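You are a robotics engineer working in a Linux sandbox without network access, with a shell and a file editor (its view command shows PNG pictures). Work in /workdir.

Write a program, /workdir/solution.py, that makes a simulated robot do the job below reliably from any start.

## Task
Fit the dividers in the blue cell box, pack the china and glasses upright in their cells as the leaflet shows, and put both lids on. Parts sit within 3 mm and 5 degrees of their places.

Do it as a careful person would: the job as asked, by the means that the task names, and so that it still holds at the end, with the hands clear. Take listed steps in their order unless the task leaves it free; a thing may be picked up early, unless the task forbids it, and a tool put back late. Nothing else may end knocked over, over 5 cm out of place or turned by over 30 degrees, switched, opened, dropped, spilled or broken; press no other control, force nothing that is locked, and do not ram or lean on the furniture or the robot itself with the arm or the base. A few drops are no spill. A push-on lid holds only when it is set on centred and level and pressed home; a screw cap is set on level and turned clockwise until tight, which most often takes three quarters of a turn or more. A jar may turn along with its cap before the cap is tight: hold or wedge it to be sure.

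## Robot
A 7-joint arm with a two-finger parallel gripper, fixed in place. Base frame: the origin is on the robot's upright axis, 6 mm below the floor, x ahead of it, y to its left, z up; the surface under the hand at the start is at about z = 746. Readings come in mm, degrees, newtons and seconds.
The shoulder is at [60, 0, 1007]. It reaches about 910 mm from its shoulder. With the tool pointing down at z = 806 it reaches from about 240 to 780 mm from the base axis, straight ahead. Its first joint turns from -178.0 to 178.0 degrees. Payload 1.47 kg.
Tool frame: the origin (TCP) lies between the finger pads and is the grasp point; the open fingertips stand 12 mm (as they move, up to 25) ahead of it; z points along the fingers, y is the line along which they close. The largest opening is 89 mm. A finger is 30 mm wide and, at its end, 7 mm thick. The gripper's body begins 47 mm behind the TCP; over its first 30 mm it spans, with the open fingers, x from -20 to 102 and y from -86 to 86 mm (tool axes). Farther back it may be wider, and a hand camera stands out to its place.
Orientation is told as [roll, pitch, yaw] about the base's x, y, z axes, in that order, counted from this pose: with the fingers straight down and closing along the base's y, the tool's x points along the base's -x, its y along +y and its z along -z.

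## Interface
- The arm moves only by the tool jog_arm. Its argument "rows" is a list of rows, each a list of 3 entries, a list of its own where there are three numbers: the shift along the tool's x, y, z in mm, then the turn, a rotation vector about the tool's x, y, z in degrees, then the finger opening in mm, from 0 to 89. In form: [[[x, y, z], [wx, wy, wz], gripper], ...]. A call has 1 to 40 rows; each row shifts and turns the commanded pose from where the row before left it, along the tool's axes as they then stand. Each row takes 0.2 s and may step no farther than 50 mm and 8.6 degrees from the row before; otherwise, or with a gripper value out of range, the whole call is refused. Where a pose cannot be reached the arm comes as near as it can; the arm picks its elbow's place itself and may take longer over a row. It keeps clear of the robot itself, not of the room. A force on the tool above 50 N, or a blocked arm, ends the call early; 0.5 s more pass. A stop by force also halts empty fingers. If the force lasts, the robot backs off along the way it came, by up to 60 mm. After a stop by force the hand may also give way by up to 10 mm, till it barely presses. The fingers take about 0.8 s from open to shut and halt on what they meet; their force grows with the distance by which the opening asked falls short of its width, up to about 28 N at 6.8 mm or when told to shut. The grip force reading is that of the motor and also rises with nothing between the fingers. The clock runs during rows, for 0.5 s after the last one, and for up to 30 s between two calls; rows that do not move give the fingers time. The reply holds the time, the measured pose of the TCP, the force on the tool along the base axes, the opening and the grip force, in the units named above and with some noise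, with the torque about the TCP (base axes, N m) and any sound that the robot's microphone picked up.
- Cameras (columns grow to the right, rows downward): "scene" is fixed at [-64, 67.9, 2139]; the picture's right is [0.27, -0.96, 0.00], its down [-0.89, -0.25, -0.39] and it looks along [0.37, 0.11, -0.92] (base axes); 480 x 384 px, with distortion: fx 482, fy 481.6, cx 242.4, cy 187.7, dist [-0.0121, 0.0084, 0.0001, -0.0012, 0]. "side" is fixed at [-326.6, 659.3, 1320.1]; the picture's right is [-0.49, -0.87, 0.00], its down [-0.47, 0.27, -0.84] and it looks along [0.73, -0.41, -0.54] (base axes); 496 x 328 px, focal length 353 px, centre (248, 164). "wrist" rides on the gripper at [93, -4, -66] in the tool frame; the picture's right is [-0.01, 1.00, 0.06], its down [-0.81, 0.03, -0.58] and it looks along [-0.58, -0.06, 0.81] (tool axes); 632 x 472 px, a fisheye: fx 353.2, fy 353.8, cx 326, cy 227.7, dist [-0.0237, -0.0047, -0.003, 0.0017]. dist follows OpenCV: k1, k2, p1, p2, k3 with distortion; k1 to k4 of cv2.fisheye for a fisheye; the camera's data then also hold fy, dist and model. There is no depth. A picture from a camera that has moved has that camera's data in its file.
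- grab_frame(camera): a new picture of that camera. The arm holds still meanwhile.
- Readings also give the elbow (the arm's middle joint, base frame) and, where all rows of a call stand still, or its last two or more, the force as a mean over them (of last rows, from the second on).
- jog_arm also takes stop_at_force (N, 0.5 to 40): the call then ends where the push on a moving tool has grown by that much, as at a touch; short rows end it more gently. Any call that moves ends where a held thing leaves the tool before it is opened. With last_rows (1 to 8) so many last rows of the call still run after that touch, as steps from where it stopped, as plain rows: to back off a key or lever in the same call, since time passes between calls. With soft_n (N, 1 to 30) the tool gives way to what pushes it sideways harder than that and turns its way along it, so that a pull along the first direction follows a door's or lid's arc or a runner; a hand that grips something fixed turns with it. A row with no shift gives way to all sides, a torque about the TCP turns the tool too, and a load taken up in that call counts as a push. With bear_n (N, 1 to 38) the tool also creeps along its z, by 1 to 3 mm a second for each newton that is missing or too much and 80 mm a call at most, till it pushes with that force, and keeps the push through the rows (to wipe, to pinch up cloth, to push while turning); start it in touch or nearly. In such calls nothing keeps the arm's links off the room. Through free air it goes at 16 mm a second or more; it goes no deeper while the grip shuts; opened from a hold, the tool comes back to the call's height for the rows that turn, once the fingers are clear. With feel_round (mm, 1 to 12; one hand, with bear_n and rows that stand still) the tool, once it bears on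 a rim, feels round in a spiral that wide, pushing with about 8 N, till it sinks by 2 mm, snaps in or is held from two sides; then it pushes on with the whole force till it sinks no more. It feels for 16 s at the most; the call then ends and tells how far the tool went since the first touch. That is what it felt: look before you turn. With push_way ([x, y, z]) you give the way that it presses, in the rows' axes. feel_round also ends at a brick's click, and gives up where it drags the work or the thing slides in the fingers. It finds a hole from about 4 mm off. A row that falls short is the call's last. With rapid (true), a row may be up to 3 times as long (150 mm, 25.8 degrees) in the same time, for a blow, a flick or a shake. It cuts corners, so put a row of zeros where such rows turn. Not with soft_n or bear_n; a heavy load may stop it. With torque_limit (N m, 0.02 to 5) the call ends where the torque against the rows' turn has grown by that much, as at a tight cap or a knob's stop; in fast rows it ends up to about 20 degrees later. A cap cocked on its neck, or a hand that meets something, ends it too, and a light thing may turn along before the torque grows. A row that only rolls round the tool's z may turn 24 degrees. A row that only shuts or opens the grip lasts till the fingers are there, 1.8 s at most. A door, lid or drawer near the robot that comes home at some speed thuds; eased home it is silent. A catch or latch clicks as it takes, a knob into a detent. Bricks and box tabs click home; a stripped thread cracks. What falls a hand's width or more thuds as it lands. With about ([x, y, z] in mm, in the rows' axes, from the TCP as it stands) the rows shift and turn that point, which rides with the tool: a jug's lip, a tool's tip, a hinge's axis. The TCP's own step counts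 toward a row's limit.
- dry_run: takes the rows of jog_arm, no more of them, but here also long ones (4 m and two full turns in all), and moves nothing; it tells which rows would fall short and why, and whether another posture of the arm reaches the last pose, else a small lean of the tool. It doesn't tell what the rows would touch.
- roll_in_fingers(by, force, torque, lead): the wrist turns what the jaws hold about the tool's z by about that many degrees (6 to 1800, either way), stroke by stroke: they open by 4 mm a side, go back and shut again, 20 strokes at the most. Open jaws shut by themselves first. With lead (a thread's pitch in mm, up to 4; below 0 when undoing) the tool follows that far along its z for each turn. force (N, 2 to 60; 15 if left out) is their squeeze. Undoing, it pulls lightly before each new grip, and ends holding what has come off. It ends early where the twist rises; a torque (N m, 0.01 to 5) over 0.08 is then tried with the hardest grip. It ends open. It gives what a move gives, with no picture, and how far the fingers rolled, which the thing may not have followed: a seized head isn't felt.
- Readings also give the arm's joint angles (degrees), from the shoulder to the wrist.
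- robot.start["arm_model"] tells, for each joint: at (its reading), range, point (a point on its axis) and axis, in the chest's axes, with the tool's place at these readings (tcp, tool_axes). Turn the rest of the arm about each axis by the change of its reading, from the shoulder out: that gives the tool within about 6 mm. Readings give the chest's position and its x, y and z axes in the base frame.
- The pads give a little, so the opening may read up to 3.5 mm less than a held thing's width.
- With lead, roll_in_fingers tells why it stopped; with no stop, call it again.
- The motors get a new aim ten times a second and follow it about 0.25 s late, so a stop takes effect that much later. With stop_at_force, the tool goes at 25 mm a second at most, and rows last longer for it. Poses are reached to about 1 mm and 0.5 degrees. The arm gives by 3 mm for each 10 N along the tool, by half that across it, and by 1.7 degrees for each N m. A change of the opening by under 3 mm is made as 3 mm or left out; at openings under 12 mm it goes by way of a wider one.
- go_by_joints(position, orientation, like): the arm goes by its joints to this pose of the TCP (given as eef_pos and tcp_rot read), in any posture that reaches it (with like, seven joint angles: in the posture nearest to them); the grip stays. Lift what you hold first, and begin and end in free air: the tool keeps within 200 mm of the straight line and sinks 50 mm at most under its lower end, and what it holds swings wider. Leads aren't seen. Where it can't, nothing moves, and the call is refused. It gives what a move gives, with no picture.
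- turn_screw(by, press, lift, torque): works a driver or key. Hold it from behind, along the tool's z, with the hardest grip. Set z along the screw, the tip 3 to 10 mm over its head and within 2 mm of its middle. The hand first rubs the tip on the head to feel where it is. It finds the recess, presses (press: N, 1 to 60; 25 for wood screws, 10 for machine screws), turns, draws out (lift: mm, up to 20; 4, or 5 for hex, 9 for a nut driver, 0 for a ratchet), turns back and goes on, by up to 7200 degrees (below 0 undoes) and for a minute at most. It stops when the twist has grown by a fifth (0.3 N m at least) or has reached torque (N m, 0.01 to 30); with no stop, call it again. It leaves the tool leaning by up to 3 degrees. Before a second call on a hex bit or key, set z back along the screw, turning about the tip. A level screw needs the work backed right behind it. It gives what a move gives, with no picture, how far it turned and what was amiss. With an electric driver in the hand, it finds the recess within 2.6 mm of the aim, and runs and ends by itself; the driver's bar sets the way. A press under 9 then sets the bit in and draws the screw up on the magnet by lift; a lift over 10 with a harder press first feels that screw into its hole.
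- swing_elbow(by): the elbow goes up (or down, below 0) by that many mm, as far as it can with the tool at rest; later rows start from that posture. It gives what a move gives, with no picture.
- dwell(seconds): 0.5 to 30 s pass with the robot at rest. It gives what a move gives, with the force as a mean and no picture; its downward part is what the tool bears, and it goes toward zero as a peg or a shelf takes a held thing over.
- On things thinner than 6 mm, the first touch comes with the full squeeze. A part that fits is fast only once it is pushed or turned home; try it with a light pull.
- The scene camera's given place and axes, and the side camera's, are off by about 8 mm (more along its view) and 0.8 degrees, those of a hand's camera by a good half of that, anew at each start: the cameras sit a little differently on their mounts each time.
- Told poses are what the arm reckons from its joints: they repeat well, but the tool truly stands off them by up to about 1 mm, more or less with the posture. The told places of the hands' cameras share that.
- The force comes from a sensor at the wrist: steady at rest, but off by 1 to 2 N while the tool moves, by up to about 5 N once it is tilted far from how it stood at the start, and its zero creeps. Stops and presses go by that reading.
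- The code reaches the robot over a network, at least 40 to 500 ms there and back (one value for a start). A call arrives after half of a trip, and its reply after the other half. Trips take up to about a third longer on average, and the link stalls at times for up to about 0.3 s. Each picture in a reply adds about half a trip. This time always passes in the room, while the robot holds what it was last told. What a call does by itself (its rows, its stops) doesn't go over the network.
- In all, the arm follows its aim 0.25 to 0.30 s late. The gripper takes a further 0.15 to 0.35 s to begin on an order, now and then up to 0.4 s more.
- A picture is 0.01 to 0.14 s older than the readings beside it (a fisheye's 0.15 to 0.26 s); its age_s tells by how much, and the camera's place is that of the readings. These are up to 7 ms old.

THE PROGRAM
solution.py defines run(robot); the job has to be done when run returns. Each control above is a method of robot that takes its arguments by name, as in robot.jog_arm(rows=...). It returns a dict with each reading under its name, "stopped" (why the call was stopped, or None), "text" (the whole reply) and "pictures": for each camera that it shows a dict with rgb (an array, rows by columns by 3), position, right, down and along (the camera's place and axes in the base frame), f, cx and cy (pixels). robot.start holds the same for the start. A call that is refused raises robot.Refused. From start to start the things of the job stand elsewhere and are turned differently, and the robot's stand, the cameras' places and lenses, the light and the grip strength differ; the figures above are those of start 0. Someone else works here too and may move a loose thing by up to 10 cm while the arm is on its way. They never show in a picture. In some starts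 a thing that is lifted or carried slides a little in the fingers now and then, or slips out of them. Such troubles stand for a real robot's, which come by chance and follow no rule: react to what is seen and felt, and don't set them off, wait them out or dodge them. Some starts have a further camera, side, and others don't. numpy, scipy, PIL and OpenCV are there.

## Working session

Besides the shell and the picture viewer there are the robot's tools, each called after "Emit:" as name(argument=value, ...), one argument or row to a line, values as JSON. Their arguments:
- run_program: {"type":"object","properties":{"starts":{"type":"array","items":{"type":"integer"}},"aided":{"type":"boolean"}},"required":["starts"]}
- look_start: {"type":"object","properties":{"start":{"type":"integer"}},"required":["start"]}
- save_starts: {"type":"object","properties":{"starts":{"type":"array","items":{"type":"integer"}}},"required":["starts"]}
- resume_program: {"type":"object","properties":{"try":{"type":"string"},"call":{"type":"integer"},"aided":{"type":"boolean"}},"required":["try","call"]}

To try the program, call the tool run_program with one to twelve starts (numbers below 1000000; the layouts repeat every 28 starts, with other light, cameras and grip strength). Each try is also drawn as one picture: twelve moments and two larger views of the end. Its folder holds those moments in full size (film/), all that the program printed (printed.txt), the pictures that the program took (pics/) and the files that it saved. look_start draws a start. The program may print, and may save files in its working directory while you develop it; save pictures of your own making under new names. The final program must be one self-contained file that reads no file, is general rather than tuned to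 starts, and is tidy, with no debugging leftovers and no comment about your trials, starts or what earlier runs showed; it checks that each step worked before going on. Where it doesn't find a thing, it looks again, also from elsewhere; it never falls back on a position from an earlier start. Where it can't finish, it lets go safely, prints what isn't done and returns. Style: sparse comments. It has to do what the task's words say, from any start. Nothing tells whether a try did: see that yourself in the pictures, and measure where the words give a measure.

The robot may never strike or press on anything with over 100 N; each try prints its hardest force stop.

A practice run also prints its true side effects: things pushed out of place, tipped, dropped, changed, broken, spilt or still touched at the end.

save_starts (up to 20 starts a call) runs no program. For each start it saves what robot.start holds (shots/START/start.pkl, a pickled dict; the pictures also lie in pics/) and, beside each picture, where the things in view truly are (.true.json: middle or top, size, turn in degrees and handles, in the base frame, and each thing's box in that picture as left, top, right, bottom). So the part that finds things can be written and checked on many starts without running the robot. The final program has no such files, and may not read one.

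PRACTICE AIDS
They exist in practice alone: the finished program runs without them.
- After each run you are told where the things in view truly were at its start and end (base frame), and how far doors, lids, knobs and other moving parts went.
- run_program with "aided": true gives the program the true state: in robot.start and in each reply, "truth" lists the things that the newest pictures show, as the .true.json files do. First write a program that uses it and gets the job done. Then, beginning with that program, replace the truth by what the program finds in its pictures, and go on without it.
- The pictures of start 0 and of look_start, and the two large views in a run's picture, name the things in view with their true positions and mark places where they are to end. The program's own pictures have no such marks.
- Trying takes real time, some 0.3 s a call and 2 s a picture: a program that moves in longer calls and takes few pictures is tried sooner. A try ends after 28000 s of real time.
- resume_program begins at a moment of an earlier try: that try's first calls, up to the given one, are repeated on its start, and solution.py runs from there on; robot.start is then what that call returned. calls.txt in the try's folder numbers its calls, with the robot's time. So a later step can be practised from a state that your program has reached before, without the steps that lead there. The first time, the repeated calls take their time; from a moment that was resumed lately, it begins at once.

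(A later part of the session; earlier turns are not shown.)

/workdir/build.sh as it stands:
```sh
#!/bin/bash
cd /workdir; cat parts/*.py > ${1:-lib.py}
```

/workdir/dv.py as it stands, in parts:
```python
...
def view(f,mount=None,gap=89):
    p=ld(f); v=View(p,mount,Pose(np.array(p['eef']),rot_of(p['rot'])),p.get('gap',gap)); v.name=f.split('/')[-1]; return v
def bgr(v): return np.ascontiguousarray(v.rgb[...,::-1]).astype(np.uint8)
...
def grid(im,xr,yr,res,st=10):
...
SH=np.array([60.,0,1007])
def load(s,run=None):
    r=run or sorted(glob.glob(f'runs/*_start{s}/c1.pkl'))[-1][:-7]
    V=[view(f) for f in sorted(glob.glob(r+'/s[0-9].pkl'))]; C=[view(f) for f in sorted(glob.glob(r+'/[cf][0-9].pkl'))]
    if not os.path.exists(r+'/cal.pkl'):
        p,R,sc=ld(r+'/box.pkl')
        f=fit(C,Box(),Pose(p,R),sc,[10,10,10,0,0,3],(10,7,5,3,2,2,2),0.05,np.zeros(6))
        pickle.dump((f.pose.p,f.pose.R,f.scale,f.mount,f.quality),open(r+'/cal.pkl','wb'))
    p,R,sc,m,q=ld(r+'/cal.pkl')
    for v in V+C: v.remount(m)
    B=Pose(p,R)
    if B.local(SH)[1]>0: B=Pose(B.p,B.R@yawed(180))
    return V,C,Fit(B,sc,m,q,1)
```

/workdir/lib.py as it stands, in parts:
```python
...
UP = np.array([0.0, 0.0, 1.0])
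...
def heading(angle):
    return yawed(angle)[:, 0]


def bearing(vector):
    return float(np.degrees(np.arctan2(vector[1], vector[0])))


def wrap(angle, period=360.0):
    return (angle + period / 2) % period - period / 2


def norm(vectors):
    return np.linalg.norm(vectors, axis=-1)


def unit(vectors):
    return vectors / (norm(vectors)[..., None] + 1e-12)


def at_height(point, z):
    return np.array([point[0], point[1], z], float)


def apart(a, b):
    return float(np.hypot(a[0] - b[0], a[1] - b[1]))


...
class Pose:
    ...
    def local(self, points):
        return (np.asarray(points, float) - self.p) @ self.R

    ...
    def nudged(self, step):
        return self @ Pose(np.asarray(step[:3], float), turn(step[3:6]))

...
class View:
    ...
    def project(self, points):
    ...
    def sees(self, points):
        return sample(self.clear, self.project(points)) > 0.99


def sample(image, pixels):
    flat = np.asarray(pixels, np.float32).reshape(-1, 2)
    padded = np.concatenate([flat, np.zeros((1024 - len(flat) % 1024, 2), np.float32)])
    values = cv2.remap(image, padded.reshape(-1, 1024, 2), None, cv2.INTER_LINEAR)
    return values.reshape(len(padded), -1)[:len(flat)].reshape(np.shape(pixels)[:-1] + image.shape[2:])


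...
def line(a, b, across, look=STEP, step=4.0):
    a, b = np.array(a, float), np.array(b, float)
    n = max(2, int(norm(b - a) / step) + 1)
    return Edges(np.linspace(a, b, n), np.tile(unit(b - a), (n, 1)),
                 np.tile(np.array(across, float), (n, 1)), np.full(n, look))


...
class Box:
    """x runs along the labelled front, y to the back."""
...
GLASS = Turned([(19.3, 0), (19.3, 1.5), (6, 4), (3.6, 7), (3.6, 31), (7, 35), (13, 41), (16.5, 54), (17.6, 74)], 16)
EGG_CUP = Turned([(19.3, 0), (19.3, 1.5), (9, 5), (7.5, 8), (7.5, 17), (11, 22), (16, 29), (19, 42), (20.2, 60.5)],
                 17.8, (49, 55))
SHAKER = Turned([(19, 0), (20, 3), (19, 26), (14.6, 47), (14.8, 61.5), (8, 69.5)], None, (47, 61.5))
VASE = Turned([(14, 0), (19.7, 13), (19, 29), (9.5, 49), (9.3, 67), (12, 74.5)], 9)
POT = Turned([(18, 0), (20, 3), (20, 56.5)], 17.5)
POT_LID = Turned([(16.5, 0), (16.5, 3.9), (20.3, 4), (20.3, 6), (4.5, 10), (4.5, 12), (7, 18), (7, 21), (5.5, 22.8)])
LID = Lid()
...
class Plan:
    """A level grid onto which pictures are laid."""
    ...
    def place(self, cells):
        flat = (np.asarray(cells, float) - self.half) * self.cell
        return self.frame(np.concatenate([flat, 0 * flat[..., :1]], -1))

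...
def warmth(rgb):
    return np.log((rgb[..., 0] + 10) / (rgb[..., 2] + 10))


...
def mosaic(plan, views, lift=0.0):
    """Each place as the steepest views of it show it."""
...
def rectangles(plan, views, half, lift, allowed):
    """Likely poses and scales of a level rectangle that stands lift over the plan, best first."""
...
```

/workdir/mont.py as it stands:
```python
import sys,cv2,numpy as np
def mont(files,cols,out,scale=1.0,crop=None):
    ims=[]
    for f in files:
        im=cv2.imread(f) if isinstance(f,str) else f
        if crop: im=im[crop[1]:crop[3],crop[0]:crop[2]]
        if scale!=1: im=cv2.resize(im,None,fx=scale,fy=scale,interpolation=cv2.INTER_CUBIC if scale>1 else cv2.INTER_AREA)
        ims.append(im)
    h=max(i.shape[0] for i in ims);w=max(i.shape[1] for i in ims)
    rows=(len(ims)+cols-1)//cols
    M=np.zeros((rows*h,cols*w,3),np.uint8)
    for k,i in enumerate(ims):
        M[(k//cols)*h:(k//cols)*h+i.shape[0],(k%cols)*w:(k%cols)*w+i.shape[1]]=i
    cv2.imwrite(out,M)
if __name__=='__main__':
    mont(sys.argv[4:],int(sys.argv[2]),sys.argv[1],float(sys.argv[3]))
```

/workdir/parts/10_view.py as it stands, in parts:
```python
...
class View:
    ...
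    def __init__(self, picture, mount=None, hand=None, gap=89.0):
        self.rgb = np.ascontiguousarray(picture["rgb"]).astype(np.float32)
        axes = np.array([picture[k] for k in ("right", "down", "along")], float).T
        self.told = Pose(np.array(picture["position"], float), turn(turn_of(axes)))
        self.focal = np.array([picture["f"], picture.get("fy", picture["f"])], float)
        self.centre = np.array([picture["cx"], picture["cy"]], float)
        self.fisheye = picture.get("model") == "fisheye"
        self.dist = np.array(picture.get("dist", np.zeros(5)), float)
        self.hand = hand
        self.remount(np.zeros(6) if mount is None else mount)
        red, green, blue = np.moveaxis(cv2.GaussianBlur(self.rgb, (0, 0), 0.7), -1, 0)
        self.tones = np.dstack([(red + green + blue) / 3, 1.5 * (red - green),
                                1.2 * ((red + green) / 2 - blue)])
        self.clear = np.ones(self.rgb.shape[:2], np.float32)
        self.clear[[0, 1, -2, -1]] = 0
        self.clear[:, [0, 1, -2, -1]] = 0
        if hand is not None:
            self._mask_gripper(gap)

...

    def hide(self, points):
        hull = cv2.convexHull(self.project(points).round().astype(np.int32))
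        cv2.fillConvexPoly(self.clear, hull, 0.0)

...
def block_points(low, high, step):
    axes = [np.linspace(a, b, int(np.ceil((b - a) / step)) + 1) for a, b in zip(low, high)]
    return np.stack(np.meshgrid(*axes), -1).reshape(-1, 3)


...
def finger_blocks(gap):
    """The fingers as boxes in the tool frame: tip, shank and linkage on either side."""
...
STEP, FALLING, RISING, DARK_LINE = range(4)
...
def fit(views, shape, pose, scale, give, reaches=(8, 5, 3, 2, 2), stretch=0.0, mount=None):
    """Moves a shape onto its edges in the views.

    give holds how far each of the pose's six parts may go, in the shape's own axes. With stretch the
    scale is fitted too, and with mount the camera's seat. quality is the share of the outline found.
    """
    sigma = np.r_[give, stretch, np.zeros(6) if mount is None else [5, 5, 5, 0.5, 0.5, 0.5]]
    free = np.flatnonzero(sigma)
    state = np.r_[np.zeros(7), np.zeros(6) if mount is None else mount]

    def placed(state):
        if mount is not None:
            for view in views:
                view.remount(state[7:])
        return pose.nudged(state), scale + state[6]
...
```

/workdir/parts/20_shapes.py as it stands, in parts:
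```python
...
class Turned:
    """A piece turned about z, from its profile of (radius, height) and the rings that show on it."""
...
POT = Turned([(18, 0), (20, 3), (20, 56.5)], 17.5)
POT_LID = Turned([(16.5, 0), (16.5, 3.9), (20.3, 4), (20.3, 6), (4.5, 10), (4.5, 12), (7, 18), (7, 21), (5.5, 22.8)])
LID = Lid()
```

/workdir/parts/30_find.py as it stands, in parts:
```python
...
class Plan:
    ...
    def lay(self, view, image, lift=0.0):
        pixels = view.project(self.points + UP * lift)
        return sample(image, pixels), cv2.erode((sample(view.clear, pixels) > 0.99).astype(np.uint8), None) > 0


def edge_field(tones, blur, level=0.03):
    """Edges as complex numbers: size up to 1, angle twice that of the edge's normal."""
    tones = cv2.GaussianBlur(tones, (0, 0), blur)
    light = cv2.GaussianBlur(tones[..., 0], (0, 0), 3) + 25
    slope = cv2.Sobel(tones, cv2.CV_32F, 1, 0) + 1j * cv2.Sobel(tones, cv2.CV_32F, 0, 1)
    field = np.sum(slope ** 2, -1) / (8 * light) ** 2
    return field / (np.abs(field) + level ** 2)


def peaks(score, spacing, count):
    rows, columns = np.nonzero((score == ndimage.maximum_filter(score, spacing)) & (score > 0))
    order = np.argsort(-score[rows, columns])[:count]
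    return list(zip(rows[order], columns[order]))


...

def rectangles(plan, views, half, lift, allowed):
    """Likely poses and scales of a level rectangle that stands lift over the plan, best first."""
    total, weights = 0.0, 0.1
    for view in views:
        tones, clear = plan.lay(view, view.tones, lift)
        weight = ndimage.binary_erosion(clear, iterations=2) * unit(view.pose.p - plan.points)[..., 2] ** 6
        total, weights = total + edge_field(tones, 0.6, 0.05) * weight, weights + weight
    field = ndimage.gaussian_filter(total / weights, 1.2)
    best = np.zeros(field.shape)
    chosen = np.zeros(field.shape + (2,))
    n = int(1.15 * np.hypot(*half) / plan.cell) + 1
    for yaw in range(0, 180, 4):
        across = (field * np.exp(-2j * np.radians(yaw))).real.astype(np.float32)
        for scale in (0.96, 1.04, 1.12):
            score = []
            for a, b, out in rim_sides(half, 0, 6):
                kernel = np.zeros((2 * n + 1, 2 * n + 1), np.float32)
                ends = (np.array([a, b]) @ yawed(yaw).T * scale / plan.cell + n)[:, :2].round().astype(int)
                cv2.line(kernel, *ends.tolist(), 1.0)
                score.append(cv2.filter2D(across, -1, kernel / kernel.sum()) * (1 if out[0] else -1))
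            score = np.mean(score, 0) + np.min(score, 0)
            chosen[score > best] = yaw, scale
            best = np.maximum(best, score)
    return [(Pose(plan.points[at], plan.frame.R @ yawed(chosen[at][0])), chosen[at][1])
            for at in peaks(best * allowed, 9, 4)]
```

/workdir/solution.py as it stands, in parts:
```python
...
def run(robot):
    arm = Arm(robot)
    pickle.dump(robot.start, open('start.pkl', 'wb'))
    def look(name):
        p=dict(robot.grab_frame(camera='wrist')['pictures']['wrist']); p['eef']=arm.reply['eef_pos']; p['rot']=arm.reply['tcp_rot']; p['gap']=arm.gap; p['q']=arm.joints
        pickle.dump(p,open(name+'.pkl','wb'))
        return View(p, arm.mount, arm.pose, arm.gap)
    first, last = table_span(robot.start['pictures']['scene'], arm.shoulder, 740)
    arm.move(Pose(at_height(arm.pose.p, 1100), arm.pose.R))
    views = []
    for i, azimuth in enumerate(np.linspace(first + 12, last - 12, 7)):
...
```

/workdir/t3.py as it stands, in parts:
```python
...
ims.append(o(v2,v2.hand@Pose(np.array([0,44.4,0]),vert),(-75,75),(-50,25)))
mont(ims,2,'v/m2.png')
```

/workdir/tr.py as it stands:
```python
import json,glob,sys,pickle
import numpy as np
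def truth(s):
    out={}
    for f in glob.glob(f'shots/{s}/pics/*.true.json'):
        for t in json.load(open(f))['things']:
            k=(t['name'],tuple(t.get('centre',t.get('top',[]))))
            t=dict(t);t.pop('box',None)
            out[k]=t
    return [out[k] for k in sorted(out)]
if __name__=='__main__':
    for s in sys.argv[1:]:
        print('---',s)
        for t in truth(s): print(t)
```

View /workdir/v/m1.png

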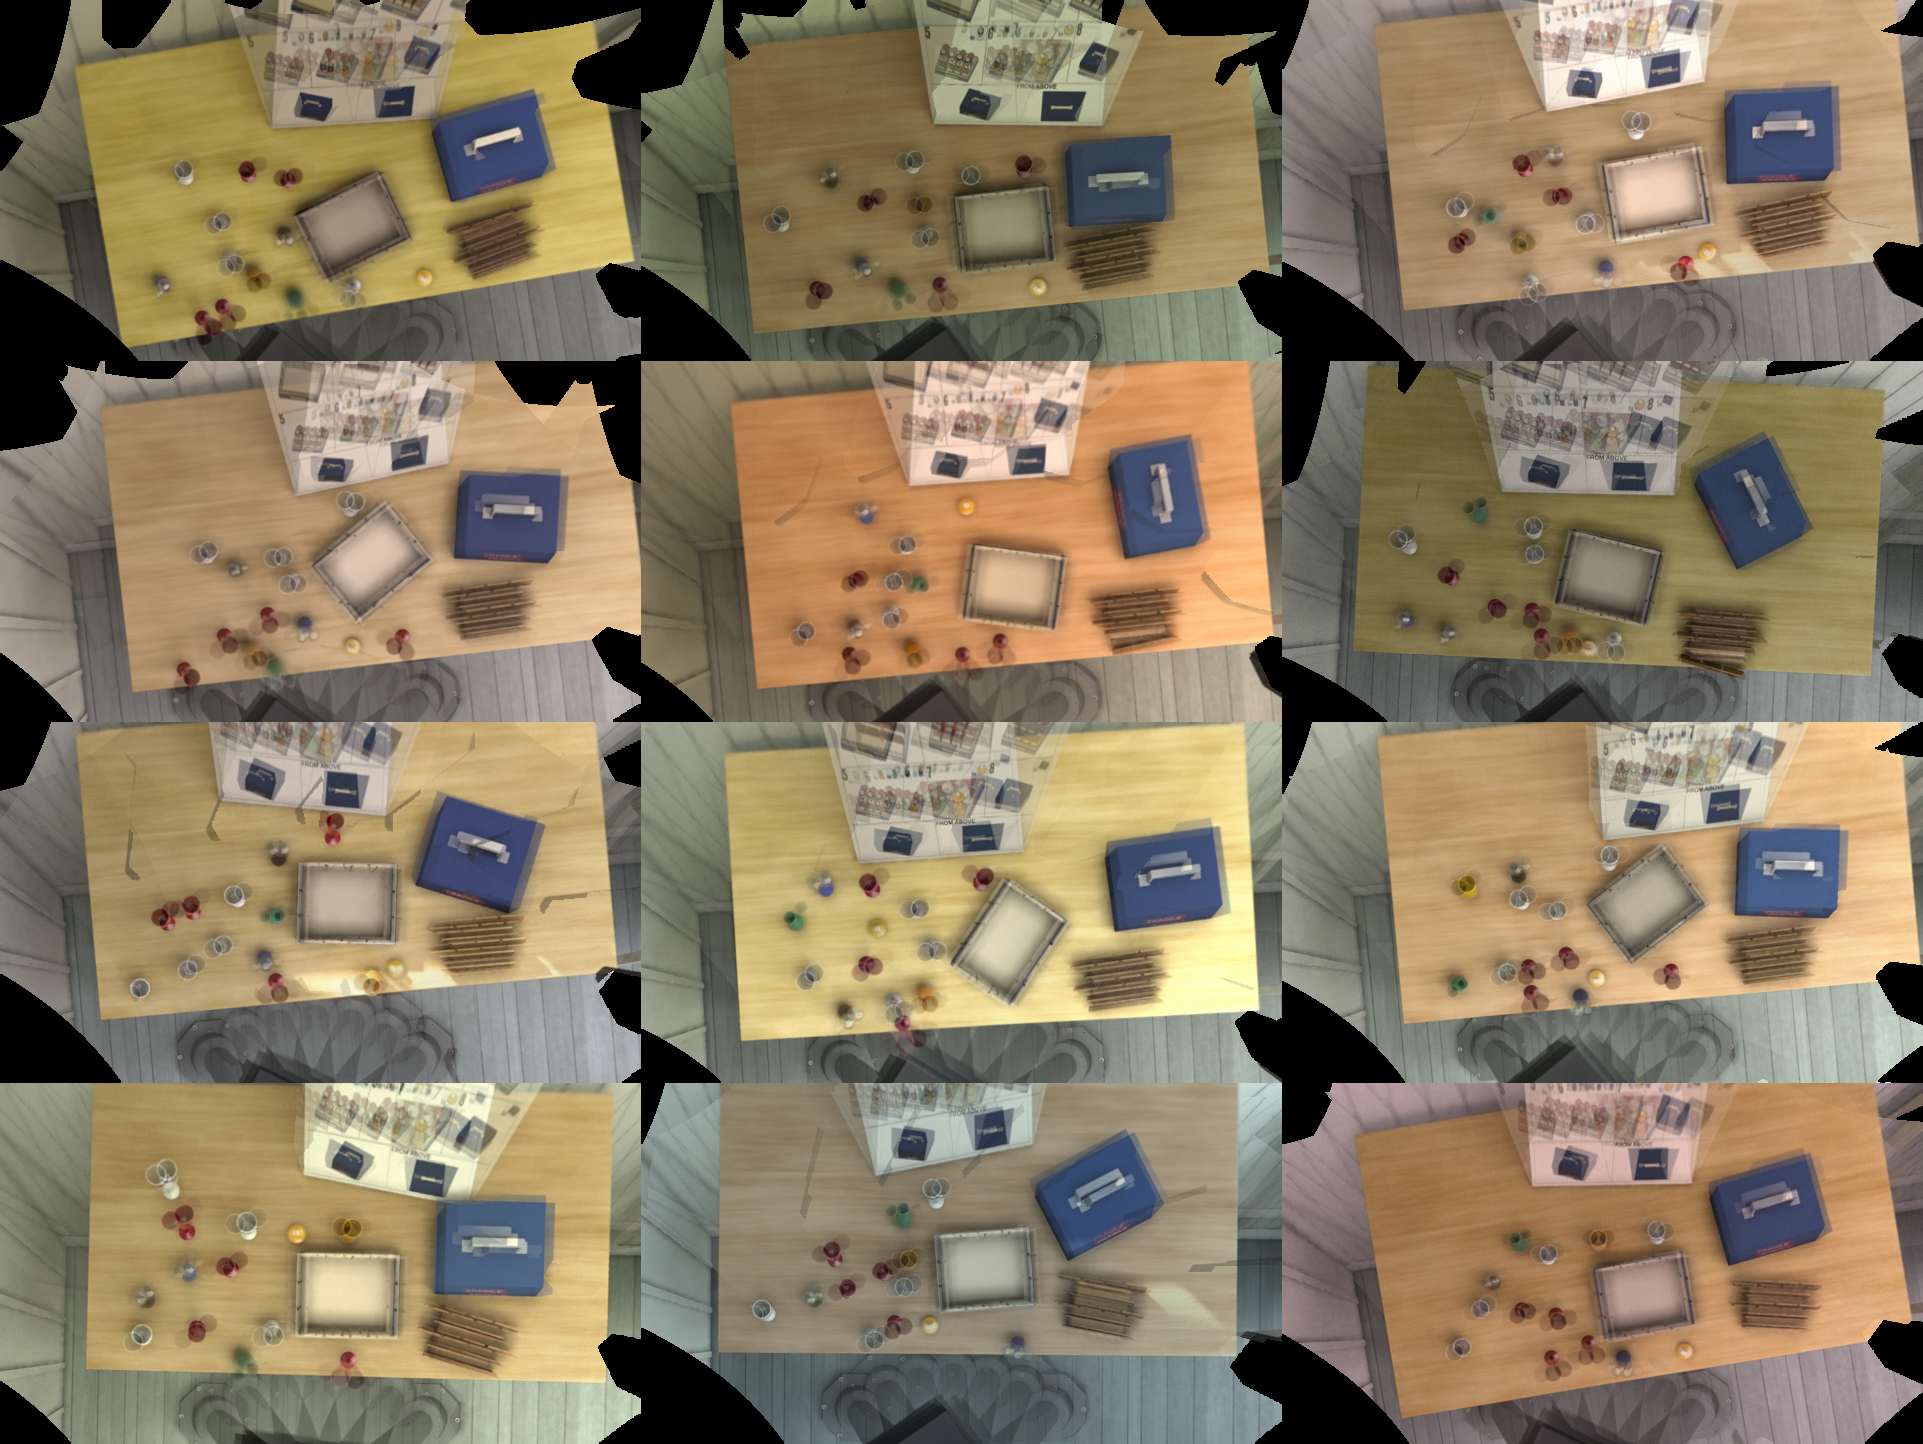

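```bash
cd /workdir && python3 - <<'E'
p='parts/10_view.py'; s=open(p).read()
s=s.replace('''        self.hand = hand
        self.remount''','''        self.hand, self.gap = hand, gap
        self.remount''')
a=s.index("        self.clear = np.ones(self.rgb.shape[:2], np.float32)"); b=s.index("    def hide(")
s=s[:a]+'''        self.clear = np.zeros(self.rgb.shape[:2], np.float32)
        if hand is not None:
            self.mask_gripper()

    def remount(self, mount):
        self.pose = self.told.nudged(mount)

    def mask_gripper(self):
        self.clear[2:-2, 2:-2] = 1
        black = (cv2.blur(self.rgb.max(axis=2), (3, 3)) < 9).astype(np.uint8)
        _, labels = cv2.connectedComponents(black)
        corners = [k for k in labels[[0, 0, -1, -1], [0, -1, 0, -1]] if k]
        self.clear[cv2.dilate(np.isin(labels, corners).astype(np.uint8), np.ones((13, 13))) > 0] = 0
        for low, high in finger_blocks(self.gap) + [(np.array([-40, -60, -90]), np.array([30, 60, -45]))]:
            self.hide(self.hand(block_points(low - 1.5, high + 1.5, 12)))

'''+s[b:]
s=s.replace("[5, 5, 5, 0.5, 0.5, 0.5]","[5, 5, 8, 0.5, 0.5, 0.5]")
open(p,'w').write(s)
s=open('dv.py').read().replace("for v in V+C: v.remount(m)","for v in V+C: v.remount(m); v.mask_gripper()")
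open('dv.py','w').write(s)
E
./build.sh; cat > t7.py <<'E'
from dv import *
class BoxXY(Box):
    def __init__(s,axis): s.axis=axis; s.open_grooves=True
    def edges(s,eye):
        e=Box.edges(s,eye); return e[(np.abs(e.across[:,s.axis%2])>0.5)&((e.look==DARK_LINE)==(s.axis>1))]
for s in map(int,sys.argv[1:]):
    V,C,b=load(s); T=truth(s)
    sz={t['name']:t['size'] for t in T}
    sc=[fit(C,BoxXY(k),b.pose,b.scale,[1,1,0,0,0,0],(3,2,2),0.05).scale for k in (0,1,2)]
    az=bearing(V[3].pose.p-SH)
    plan=Plan(at_height(SH+heading(az)*620,b.pose.p[2]),(520,850),4,az)
    M,ok=mosaic(plan,V); w=cv2.blur(warmth(M),(31,31))
    fits=[]
    for pose,_ in rectangles(plan,V,LID.half,58*b.scale,ok&(w<np.percentile(w[ok],2))):
        near=sorted(V,key=lambda v:apart(v.pose.p,pose.p))[:3]
        fits.append(fit(near,LID,pose,b.scale,[20,20,0,0,0,5],(12,8,6,4,3,2)))
    f=max(fits,key=lambda f:f.quality)
    print(s,np.array(sc).round(3).tolist(),sz['long divider'],sz['short divider'][0],sz['cordial glass'][2],'lid',f.pose.p,'r',round(apart(f.pose.p,SH)),'rel',round(wrap(f.pose.yaw-bearing(f.pose.p-SH),180)),[round(f.quality,2) for f in fits])
E
python3 t7.py 0 1 2 3 4 5 6 7 8 9 10 11
```

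```text
0 [0.997, 0.997, 0.993] [220.0, 4.0, 42.0] 166.0 74.0 lid [834.75 113.37 745.86] r 783 rel -42 [0.73, 0.3, 0.06]
1 [1.015, 1.015, 1.012] [221.0, 4.0, 43.0] 167.0 75.0 lid [710.17 250.54 732.16] r 697 rel -54 [0.79, 0.26, 0.43, 0.12]
2 [1.042, 1.04, 1.039] [229.0, 4.0, 44.0] 173.0 78.0 lid [837.35 242.4  735.48] r 814 rel -56 [0.77, 0.27, 0.43, 0.23]
3 [0.999, 1.0, 0.999] [219.0, 4.0, 42.0] 166.0 74.0 lid [847.91  12.59 733.96] r 788 rel -58 [0.83, 0.28, 0.21, 0.39]
4 [0.993, 0.992, 0.989] [218.0, 4.0, 42.0] 165.0 74.0 lid [854.4  258.69 732.52] r 835 rel 45 [0.82, 0.26, 0.48, 0.17]
5 [1.002, 1.002, 1.0] [220.0, 4.0, 42.0] 166.0 75.0 lid [759.75 317.12 732.44] r 768 rel 55 [0.74, 0.28, 0.29, 0.17]
6 [1.039, 1.038, 1.04] [228.0, 4.0, 44.0] 172.0 77.0 lid [855.07 -42.09 740.01] r 796 rel -79 [0.68, 0.26, 0.24]
7 [1.029, 1.029, 1.025] [227.0, 4.0, 44.0] 171.0 77.0 lid [858.33 -80.02 747.39] r 802 rel -45 [0.62, 0.24, 0.36, 0.16]
8 [0.988, 0.987, 0.991] [218.0, 4.0, 42.0] 164.0 74.0 lid [826.26 209.31 746.75] r 794 rel -57 [0.7, 0.26, 0.2, 0.35]
9 [1.085, 1.085, 1.084] [237.0, 4.0, 46.0] 179.0 80.0 lid [ 727.7  -330.27  743.21] r 745 rel -58 [0.76, 0.29, 0.4, 0.26]
10 [1.003, 1.004, 1.004] [220.0, 4.0, 42.0] 166.0 75.0 lid [751.58 422.85 738.46] r 811 rel -39 [0.82, 0.29, 0.26, 0.36]
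11 [0.965, 0.966, 0.962] [213.0, 4.0, 41.0] 161.0 72.0 lid [875.64 -47.59 745.  ] r 817 rel -44 [0.65, 0.29, 0.23, 0.34]
```

```bash
cd /workdir && cat > t8.py <<'E'
from dv import *
V,C,b=load(0); m=b.mount
A=[view(f,m) for f in sorted(glob.glob('runs/005_start0/*.pkl')+glob.glob('runs/007_start0/*.pkl')) if 'start.pkl' not in f]+C
things={'glass':(GLASS,[(65,391),(119,371),(412,535),(465,450)]),'egg':(EGG_CUP,[(222,436),(275,514),(306,651),(369,157)]),'salt':(SHAKER,[(66,524),(357,371)]),'vase':(VASE,[(256,254)]),'pot':(POT,[(232.8,362)]),'cap':(POT_LID,[(500.8,34)])}
def crop(v,shape,pose,scale,size=300,pad=1.25):
    e=shape.edges(pose.local(v.pose.p)/scale); uv=v.project(pose(e.points*scale))
    c=(uv.min(0)+uv.max(0))/2; h=np.ptp(uv,axis=0).max()*pad/2; k=size/(2*h)
    Mx=np.array([[k,0,size/2-k*c[0]],[0,k,size/2-k*c[1]]])
    im=cv2.warpAffine(bgr(v),Mx,(size,size),flags=cv2.INTER_CUBIC)
    for u in uv@Mx[:,:2].T+Mx[:,2]: cv2.circle(im,(int(round(u[0])),int(round(u[1]))),1,(0,255,0),-1)
    return im
def near(p,n):
    c=[v for v in A if v.sees(p+np.array([[0,0,0],[0,0,60]])).all()]
    return sorted(c,key=lambda v:norm(v.pose.p-p))[:n]
if __name__=='__main__':
  ims=[]
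  for k,(shape,ps) in things.items():
    best=min(ps,key=lambda p:norm(near(np.r_[p,746.],1)[0].pose.p-np.r_[p,746.]))
    p=np.r_[best,746.]; vs=near(p,8)
    f=fit(vs,shape,Pose(p,np.eye(3)),b.scale,[3,3,0,0,0,0],(5,3,2,2))
    print(k,best,f.pose.p,f.quality,[(v.name,int(norm(v.pose.p-p))) for v in vs[:4]])
    ims.append([crop(v,shape,f.pose,b.scale) for v in vs[:3]])
  mont([ims[i][j] for j in range(3) for i in range(6)],6,'v/m1.png')
E
python3 t8.py
```

```text
glass (465, 450) [465.2  449.89 746.  ] 0.6852937731199826 [('glass.pkl', 200), ('b4.pkl', 311), ('pot.pkl', 316), ('c3.pkl', 346)]
egg (369, 157) [369.31 156.73 746.  ] 0.628531289382242 [('b9.pkl', 194), ('b6.pkl', 215), ('b8.pkl', 278), ('b4.pkl', 292)]
salt (66, 524) [ 63.92 524.58 746.  ] 0.6391729339450094 [('salt.pkl', 199), ('pot.pkl', 395), ('vase.pkl', 496), ('c3.pkl', 579)]
vase (256, 254) [256.01 252.93 746.  ] 0.6853664721085154 [('vase.pkl', 200), ('b1.pkl', 363), ('b3.pkl', 363), ('c1.pkl', 368)]
pot (232.8, 362) [232.34 363.23 746.  ] 0.5609461897715096 [('pot.pkl', 198), ('vase.pkl', 280), ('c1.pkl', 368), ('b3.pkl', 376)]
cap (500.8, 34) [500.46  33.86 746.  ] 0.6284066735992011 [('cap.pkl', 142), ('p0.pkl', 184), ('p1.pkl', 209), ('g30.pkl', 278)]
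```

View /workdir/v/m1.png

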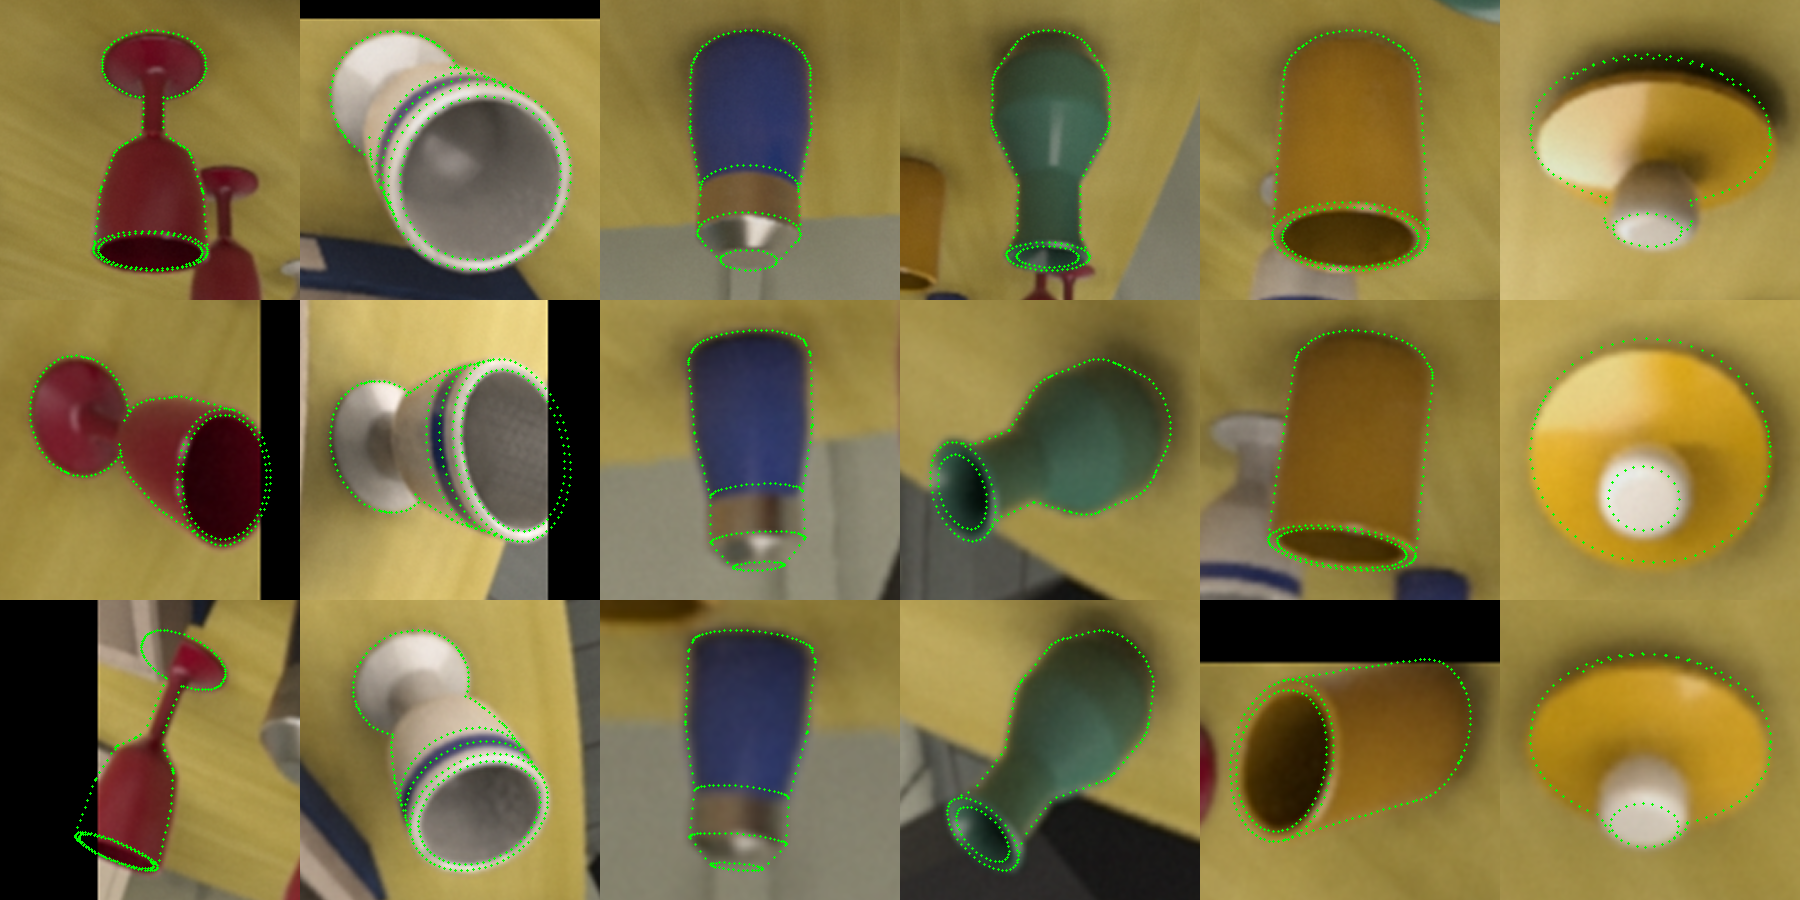

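```bash
cd /workdir && cat > t9.py <<'E'
from dv import *
import matplotlib; matplotlib.use('Agg'); import matplotlib.pyplot as plt
def hue(rgb):
    l=np.log(rgb+12); return np.stack([l[...,0]-l[...,1],l[...,1]-l[...,2],l.mean(-1)],-1)
M=cv2.imread('v/m1.png')
pots={0:((257,277),(424,277)),1:((920,204),(1038,287)),2:((1522,242),(1708,252)),3:((258,657),(352,646)),4:((913,652),(966,507)),5:((1570,640),(1589,648)),6:((373,982),(395,968)),7:((925,995),(877,928)),8:((1468,887),(1596,978)),9:((347,1231),(296,1234)),10:((907,1260),(929,1324)),11:((1598,1240),(1684,1350))}
fig,ax=plt.subplots(1,2,figsize=(18,9))
col={'cordial glass':'r','egg cup':'c','salt shaker':'b','pepper shaker':'k','posy vase':'g','pot':'orange','cap':'y','table':'m','long divider':'brown'}
zs={'cordial glass':55,'egg cup':42,'salt shaker':18,'pepper shaker':18,'posy vase':25,'pot':30,'cap':7}
extra={}
for s in range(12):
    V,C,b=load(s); T=truth(s)
    az=bearing(V[3].pose.p-SH); plan=Plan(at_height(SH+heading(az)*600,b.pose.p[2]),(800,450),2.5,az+90)
    for name,shape,(x,y) in zip(('pot','cap'),(POT,POT_LID),pots[s]):
        p=plan.place([640-x%641,y%361]); vs=sorted(V,key=lambda v:apart(v.pose.p,p))[:4]
        f=max([fit(vs,shape,Pose(p+[dx,dy,0],np.eye(3)),b.scale,[10,10,0,0,0,0],(6,4,3,2)) for dx in(-8,0,8) for dy in(-8,0,8)],key=lambda f:f.quality)
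        T.append(dict(name=name,centre=f.pose.p.round(1).tolist())); extra.setdefault(s,[]).append(T[-1]); print(s,name,round(f.quality,2),end='; ')
    pts=b.pose(block_points((-60,-40,4),(60,40,4),20))
    w=np.median([np.median(hue(sample(v.rgb,v.project(pts))),0) for v in V if v.sees(pts).all()],0); print(w)
    M,ok=mosaic(plan,V); h=np.median(hue(M[120:260,120:260]).reshape(-1,3),0)-w
    ax[0].plot(h[0],h[1],'ms'); ax[1].plot(h[2],h[1],'ms')
    for t in T:
        if t['name'] not in zs: continue
        p=at_height(t['centre'],b.pose.p[2]+zs[t['name']]); pts=p+np.array([heading(a)*13 for a in range(0,360,20)])
        for v in V:
            if v.sees(pts).all():
                h=np.median(hue(sample(v.rgb,v.project(pts))),0)-w; steep=apart(v.pose.p,p)<120
                ax[0].plot(h[0],h[1],'x' if steep else '.',color=col[t['name']]); ax[1].plot(h[2],h[1],'x' if steep else '.',color=col[t['name']])
json.dump(extra,open('extra.json','w'))
for a in ax: a.grid()
plt.tight_layout(); plt.savefig('v/m2.png',dpi=80)
E
python3 t9.py
```

```text
Traceback (most recent call last):
  File "/workdir/t9.py", line 2, in <module>
    import matplotlib; matplotlib.use('Agg'); import matplotlib.pyplot as plt
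    ^^^^^^^^^^^^^^^^^
ModuleNotFoundError: No module named 'matplotlib'
```

View /workdir/v/m2.png

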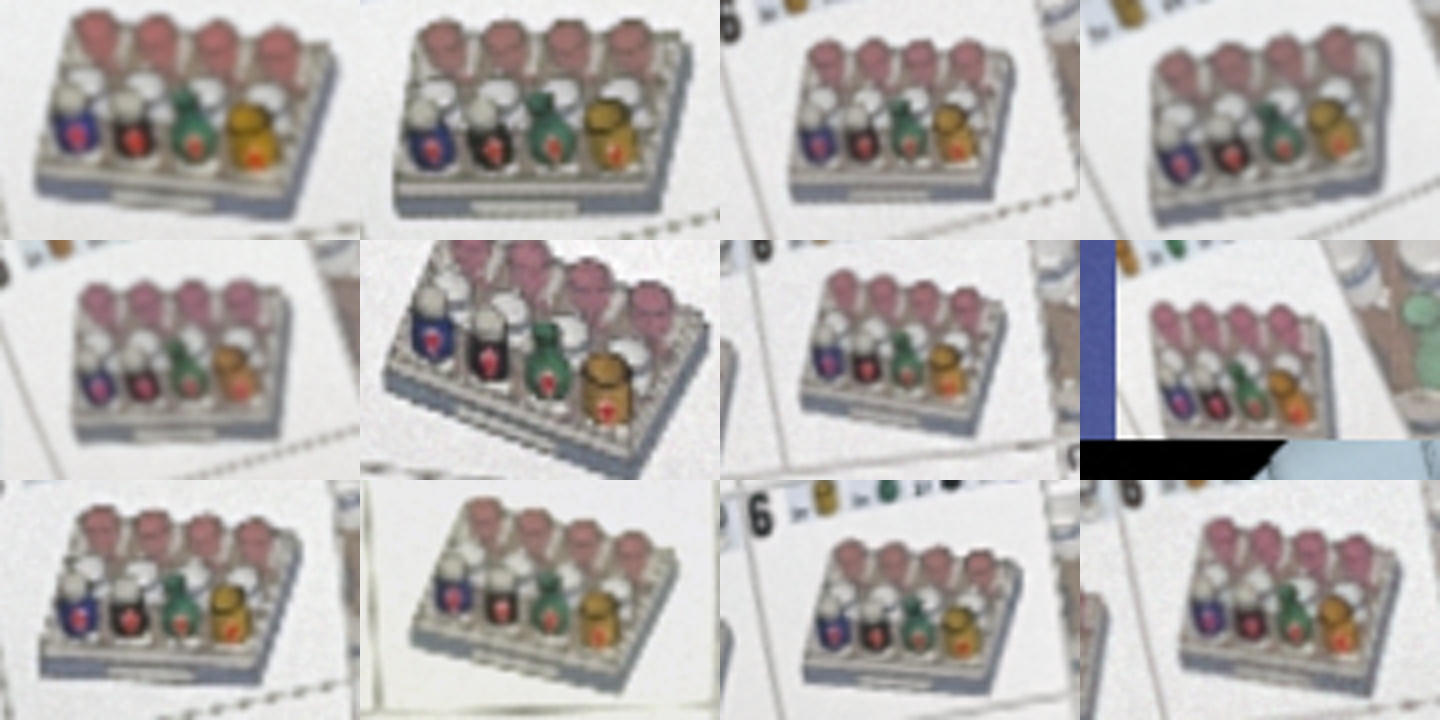

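```bash
cd /workdir && cat >> dv.py <<'E'
class Plot:
    def __init__(s,xr,yr,w=600,h=600,st=0.5):
        s.xr,s.yr,s.w,s.h=xr,yr,w,h; s.im=np.full((h,w,3),255,np.uint8)
        for x in np.arange(np.ceil(xr[0]/st)*st,xr[1],st): cv2.line(s.im,s.xy(x,yr[0]),s.xy(x,yr[1]),(220,)*3); cv2.putText(s.im,f'{x:g}',(s.xy(x,0)[0],h-3),0,.4,(0,0,0))
        for y in np.arange(np.ceil(yr[0]/st)*st,yr[1],st): cv2.line(s.im,s.xy(xr[0],y),s.xy(xr[1],y),(220,)*3); cv2.putText(s.im,f'{y:g}',(0,s.xy(0,y)[1]),0,.4,(0,0,0))
    def xy(s,x,y): return int((x-s.xr[0])/(s.xr[1]-s.xr[0])*s.w),int((s.yr[1]-y)/(s.yr[1]-s.yr[0])*s.h)
    def plot(s,x,y,m='.',color=(200,0,200)):
        if m=='.': cv2.circle(s.im,s.xy(x,y),2,color,-1)
        else: cv2.drawMarker(s.im,s.xy(x,y),color,cv2.MARKER_TILTED_CROSS if m=='x' else cv2.MARKER_SQUARE,7)
E
sed -i '/matplotlib/d; s/^fig,ax=.*/ax=[Plot((-1,1.7),(-1,1.7)),Plot((-2,0.7),(-1,1.7))]/; s/^col=.*/col={"cordial glass":(0,0,255),"egg cup":(200,200,0),"salt shaker":(255,0,0),"pepper shaker":(0,0,0),"posy vase":(0,160,0),"pot":(0,120,255),"cap":(0,200,200)}/; /^for a in ax/d; s/^plt.*/mont([a.im for a in ax],2,"v\/m2.png")/' t9.py && python3 t9.py
```

```text
0 pot 0.56; 0 cap 0.87; [0.12 0.12 5.02]
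1 pot 0.77; 1 cap 0.73; [0.02 0.22 4.97]
2 pot 0.71; 2 cap 0.76; [0.14 0.12 5.42]
3 pot 0.25; 3 cap 0.72; [0.11 0.1  5.33]
4 pot 0.52; 4 cap 0.79; [0.17 0.2  5.29]
5 pot 0.72; 5 cap 0.75; [0.05 0.11 4.96]
6 pot 0.54; 6 cap 0.59; [0.08 0.11 5.22]
7 pot 0.6; 7 cap 0.75; [0.03 0.15 5.38]
8 pot 0.72; 8 cap 0.83; [0.05 0.12 5.21]
9 pot 0.76; 9 cap 0.66; [0.07 0.2  5.4 ]
10 pot 0.82; 10 cap 0.82; [-0.02  0.08  5.24]
11 pot 0.73; 11 cap 0.86; [0.16 0.05 5.19]
```

View /workdir/v/m2.png

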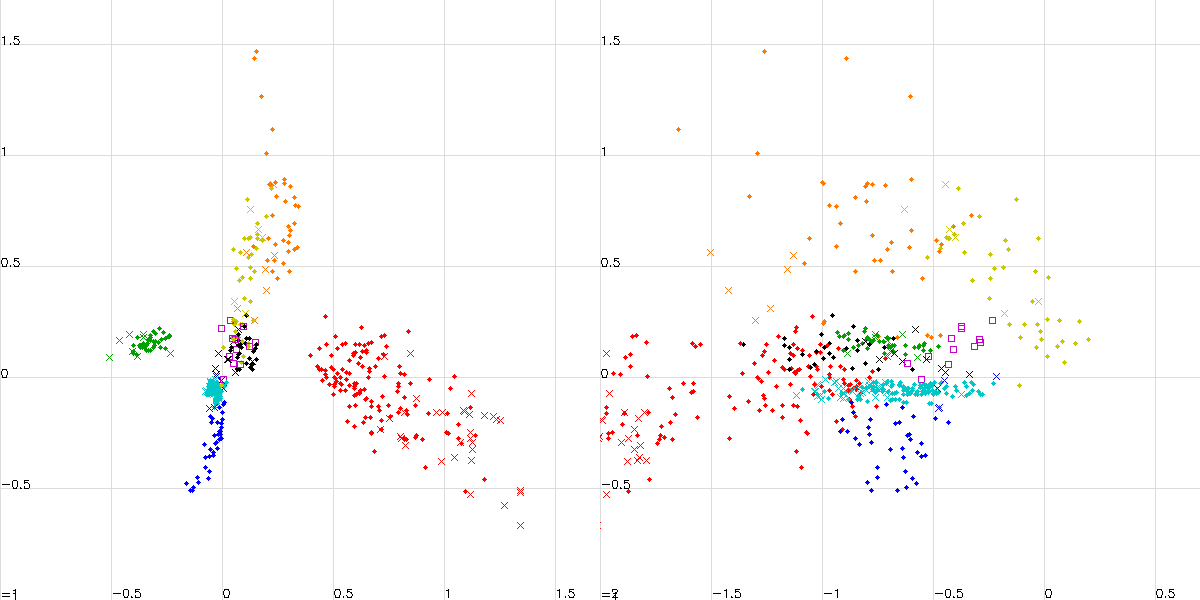

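```bash
cd /workdir && python3 - <<'E'
p='parts/20_shapes.py'; s=open(p).read()
s=s.replace("POT_LID = Turned([(16.5, 0), (16.5, 3.9), (20.3, 4), (20.3, 6), (4.5, 10), (4.5, 12), (7, 18), (7, 21), (5.5, 22.8)])",
"POT_LID = Turned([(16.5, 0), (16.5, 5.4), (20.3, 5.5), (20.3, 7.5), (4.5, 11.5), (4.5, 13.5), (7, 19.5), (7, 22.5), (5.5, 24.3)])")
s=s.rstrip('\n')+'''


@dataclass(eq=False)
class Kind:
    """circles are the (radius, height) pairs by which it is spotted, tint its colour at height belly."""
    name: str
    shape: Turned
    circles: tuple
    belly: float
    tint: tuple
    spread: tuple


GLASSES = Kind("glass", GLASS, ((19.3, 4), (17, 74)), 55, (0.8, -0.05), (0.3, 0.3))
EGG_CUPS = Kind("egg cup", EGG_CUP, ((19.3, 4), (19, 59)), 42, (-0.03, -0.06), (0.1, 0.1))
SALT = Kind("salt shaker", SHAKER, ((20, 4), (19, 24), (14.8, 59)), 18, (-0.05, -0.33), (0.15, 0.2))
PEPPER = Kind("pepper shaker", SHAKER, SALT.circles, 18, (0.08, 0.14), (0.12, 0.15))
VASES = Kind("vase", VASE, ((19.3, 24), (10.5, 74)), 25, (-0.36, 0.15), (0.15, 0.2))
POTS = Kind("pot", POT, ((20, 4), (18.5, 59)), 30, (0.24, 0.85), (0.2, 0.4))
POT_LIDS = Kind("pot lid", POT_LID, ((20.3, 4), (7, 24)), 7, (0.12, 0.5), (0.15, 0.4))


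'''
open(p,'w').write(s)
p='parts/30_find.py'; s=open(p).read()
a=s.index("def rectangles("); b=s.index("    best = np.zeros(field.shape)")
s=s[:a]+'''def edges_at(plan, views, lift):
    """The edges on which the views agree when they are laid out at that height."""
    total, weights = 0.0, 0.05
    for view in views:
        tones, clear = plan.lay(view, view.tones, lift)
        weight = ndimage.binary_erosion(clear, iterations=2) * unit(view.pose.p - plan.points)[..., 2] ** 4
        total, weights = total + edge_field(tones, 0.6, 0.012 * plan.cell) * weight, weights + weight
    return total / weights


def rectangles(plan, views, half, lift, allowed):
    """Likely poses and scales of a level rectangle that stands lift over the plan, best first."""
    field = ndimage.gaussian_filter(edges_at(plan, views, lift), 1.2)
'''+s[b:]
s=s.replace("def edge_field(tones, blur, level=0.03):","def edge_field(tones, blur, level):")
s=s.rstrip('\n')+'''


def roundness(field, radius):
    n = int(radius) + 3
    offset = np.arange(-n, n + 1) + 1j * np.arange(-n, n + 1)[:, None]
    band = np.exp(-0.5 * ((np.abs(offset) - radius) / 0.8) ** 2)
    kernel = band / band.sum() * np.exp(2j * np.angle(offset))
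    return cv2.filter2D(field.real, -1, kernel.real) + cv2.filter2D(field.imag, -1, kernel.imag)


def tint_at(views, points):
    """Red against green and green against blue, as logarithms, or None where no view shows the points."""
    colours = np.concatenate([sample(view.rgb, view.project(points[view.sees(points)])) for view in views])
    return np.median(-np.diff(np.log(colours + 12)), 0) if len(colours) > 3 else None


def likeness(kind, views, pose, scale, white):
    """How well the colour at that pose suits the kind, from 0 to 1."""
    slanted = [view for view in views if unit(pose.local(view.pose.p))[2] < 0.96]
    ring = np.array([heading(angle) * 12 + UP * kind.belly for angle in range(0, 360, 15)])
    tint = tint_at(slanted or views, pose(ring * scale))
    return 0.0 if tint is None else float(np.exp(-0.1 * norm((tint - white - kind.tint) / kind.spread) ** 4))


def find_pieces(plan, views, kinds, scale, white, allowed):
    """Upright pieces of the kinds listed (a kind once for each piece), as (kind, pose, score), best first."""
    fields = {z: edges_at(plan, views, z * scale) for z in {z for kind in kinds for _, z in kind.circles}}
    guesses = []
    for kind in set(kinds):
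        score = np.mean([roundness(fields[z], r * scale / plan.cell) for r, z in kind.circles], 0)
        tried = 0
        for at in peaks(score * allowed, 9, 40):
            pose = Pose(plan.points[at], np.eye(3))
            near = sorted((view for view in views if view.sees(pose(UP * kind.belly))),
                          key=lambda view: apart(view.pose.p, pose.p))[:4]
            if tried < kinds.count(kind) + 4 and near and likeness(kind, near, pose, scale, white) > 0.3:
                found = fit(near, kind.shape, pose, scale, [5, 5, 0, 0, 0, 0], (5, 3, 2))
                guesses.append((kind, found.pose, found.quality * likeness(kind, near, found.pose, scale, white)))
                tried += 1
    chosen = []
    for kind, pose, score in sorted(guesses, key=lambda guess: -guess[2]):
        if all(apart(pose.p, other.p) > 35 for _, other, _ in chosen):
            chosen.append((kind, pose, score))
    return chosen


'''
open(p,'w').write(s)
E
./build.sh; cat > t10.py <<'E'
from dv import *
extra=json.load(open('extra.json'))
nm={'cordial glass':'glass','posy vase':'vase','cap':'pot lid'}
ALL=[GLASSES]*4+[EGG_CUPS]*4+[SALT,PEPPER,VASES,POTS,POT_LIDS]
for s in map(int,sys.argv[1:]):
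    V,C,b=load(s); T=[t for t in truth(s) if 'div' not in t['name']]+extra.get(str(s),[])
    t=time.time()
    az=bearing(V[3].pose.p-SH)
    plan=Plan(at_height(SH+heading(az)*550,b.pose.p[2]),(400,750),2,az)
    white=tint_at(V,b.pose(block_points((-60,-40,4),(60,40,4),20)))
    R=find_pieces(plan,V,ALL,b.scale,white,1)
    good=[];bad=[];err=[]
    for k,p,q in R:
        d=min([apart(p.p,t['centre']) for t in T if nm.get(t['name'],t['name'])==k.name]+[99])
        (good if d<8 else bad).append((round(q,2),k.name)); err+=[d]*(d<8)
    print(s,len(good),sorted(good)[:3],'| false',sorted(bad)[::-1][:3],'err',np.round([np.mean(err),max(err)],1),round(time.time()-t,1))
E
python3 t10.py 0 1 2 3 4 5 6 7 8 9 10 11
```

```text
0 13 [(0.56, 'pot'), (0.72, 'glass'), (0.73, 'glass')] | false [(0.38, 'pot lid'), (0.29, 'pot lid'), (0.28, 'egg cup')] err [0.8 1.8] 2.1
1 13 [(0.56, 'salt shaker'), (0.59, 'glass'), (0.6, 'pepper shaker')] | false [(0.5, 'pot lid'), (0.31, 'pot lid'), (0.24, 'egg cup')] err [1.5 3.7] 1.9
2 13 [(0.57, 'vase'), (0.64, 'glass'), (0.66, 'pepper shaker')] | false [(0.24, 'pot lid'), (0.21, 'egg cup'), (0.21, 'egg cup')] err [1.1 3.4] 2.1
3 12 [(0.61, 'pepper shaker'), (0.63, 'vase'), (0.7, 'salt shaker')] | false [(0.58, 'pot'), (0.34, 'egg cup'), (0.28, 'pot lid')] err [1.3 2.4] 2.2
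4 13 [(0.52, 'pot'), (0.61, 'vase'), (0.65, 'pepper shaker')] | false [(0.37, 'egg cup'), (0.26, 'egg cup'), (0.13, 'pot')] err [0.8 1.7] 2.2
5 13 [(0.66, 'vase'), (0.69, 'pepper shaker'), (0.7, 'glass')] | false [(0.42, 'egg cup'), (0.41, 'egg cup'), (0.12, 'pot')] err [1.3 2.2] 2.1
6 13 [(0.54, 'pot'), (0.56, 'vase'), (0.58, 'salt shaker')] | false [(0.21, 'egg cup'), (0.19, 'egg cup'), (0.13, 'egg cup')] err [1.2 2.5] 2.0
7 13 [(0.45, 'glass'), (0.59, 'pot'), (0.59, 'vase')] | false [(0.28, 'egg cup'), (0.22, 'egg cup'), (0.08, 'pot')] err [0.8 2. ] 2.1
8 13 [(0.57, 'pot'), (0.61, 'vase'), (0.72, 'pot lid')] | false [(0.38, 'egg cup'), (0.29, 'pot lid'), (0.24, 'egg cup')] err [1.4 2.6] 2.2
9 13 [(0.56, 'glass'), (0.63, 'vase'), (0.64, 'salt shaker')] | false [(0.28, 'egg cup'), (0.2, 'egg cup'), (0.05, 'pot')] err [1.1 2.9] 2.1
10 13 [(0.63, 'glass'), (0.66, 'glass'), (0.66, 'vase')] | false [(0.21, 'egg cup'), (0.13, 'pot')] err [1.1 1.9] 2.1
11 13 [(0.64, 'glass'), (0.67, 'vase'), (0.68, 'pot')] | false [(0.34, 'egg cup'), (0.29, 'egg cup'), (0.25, 'egg cup')] err [0.7 1.6] 2.4
```

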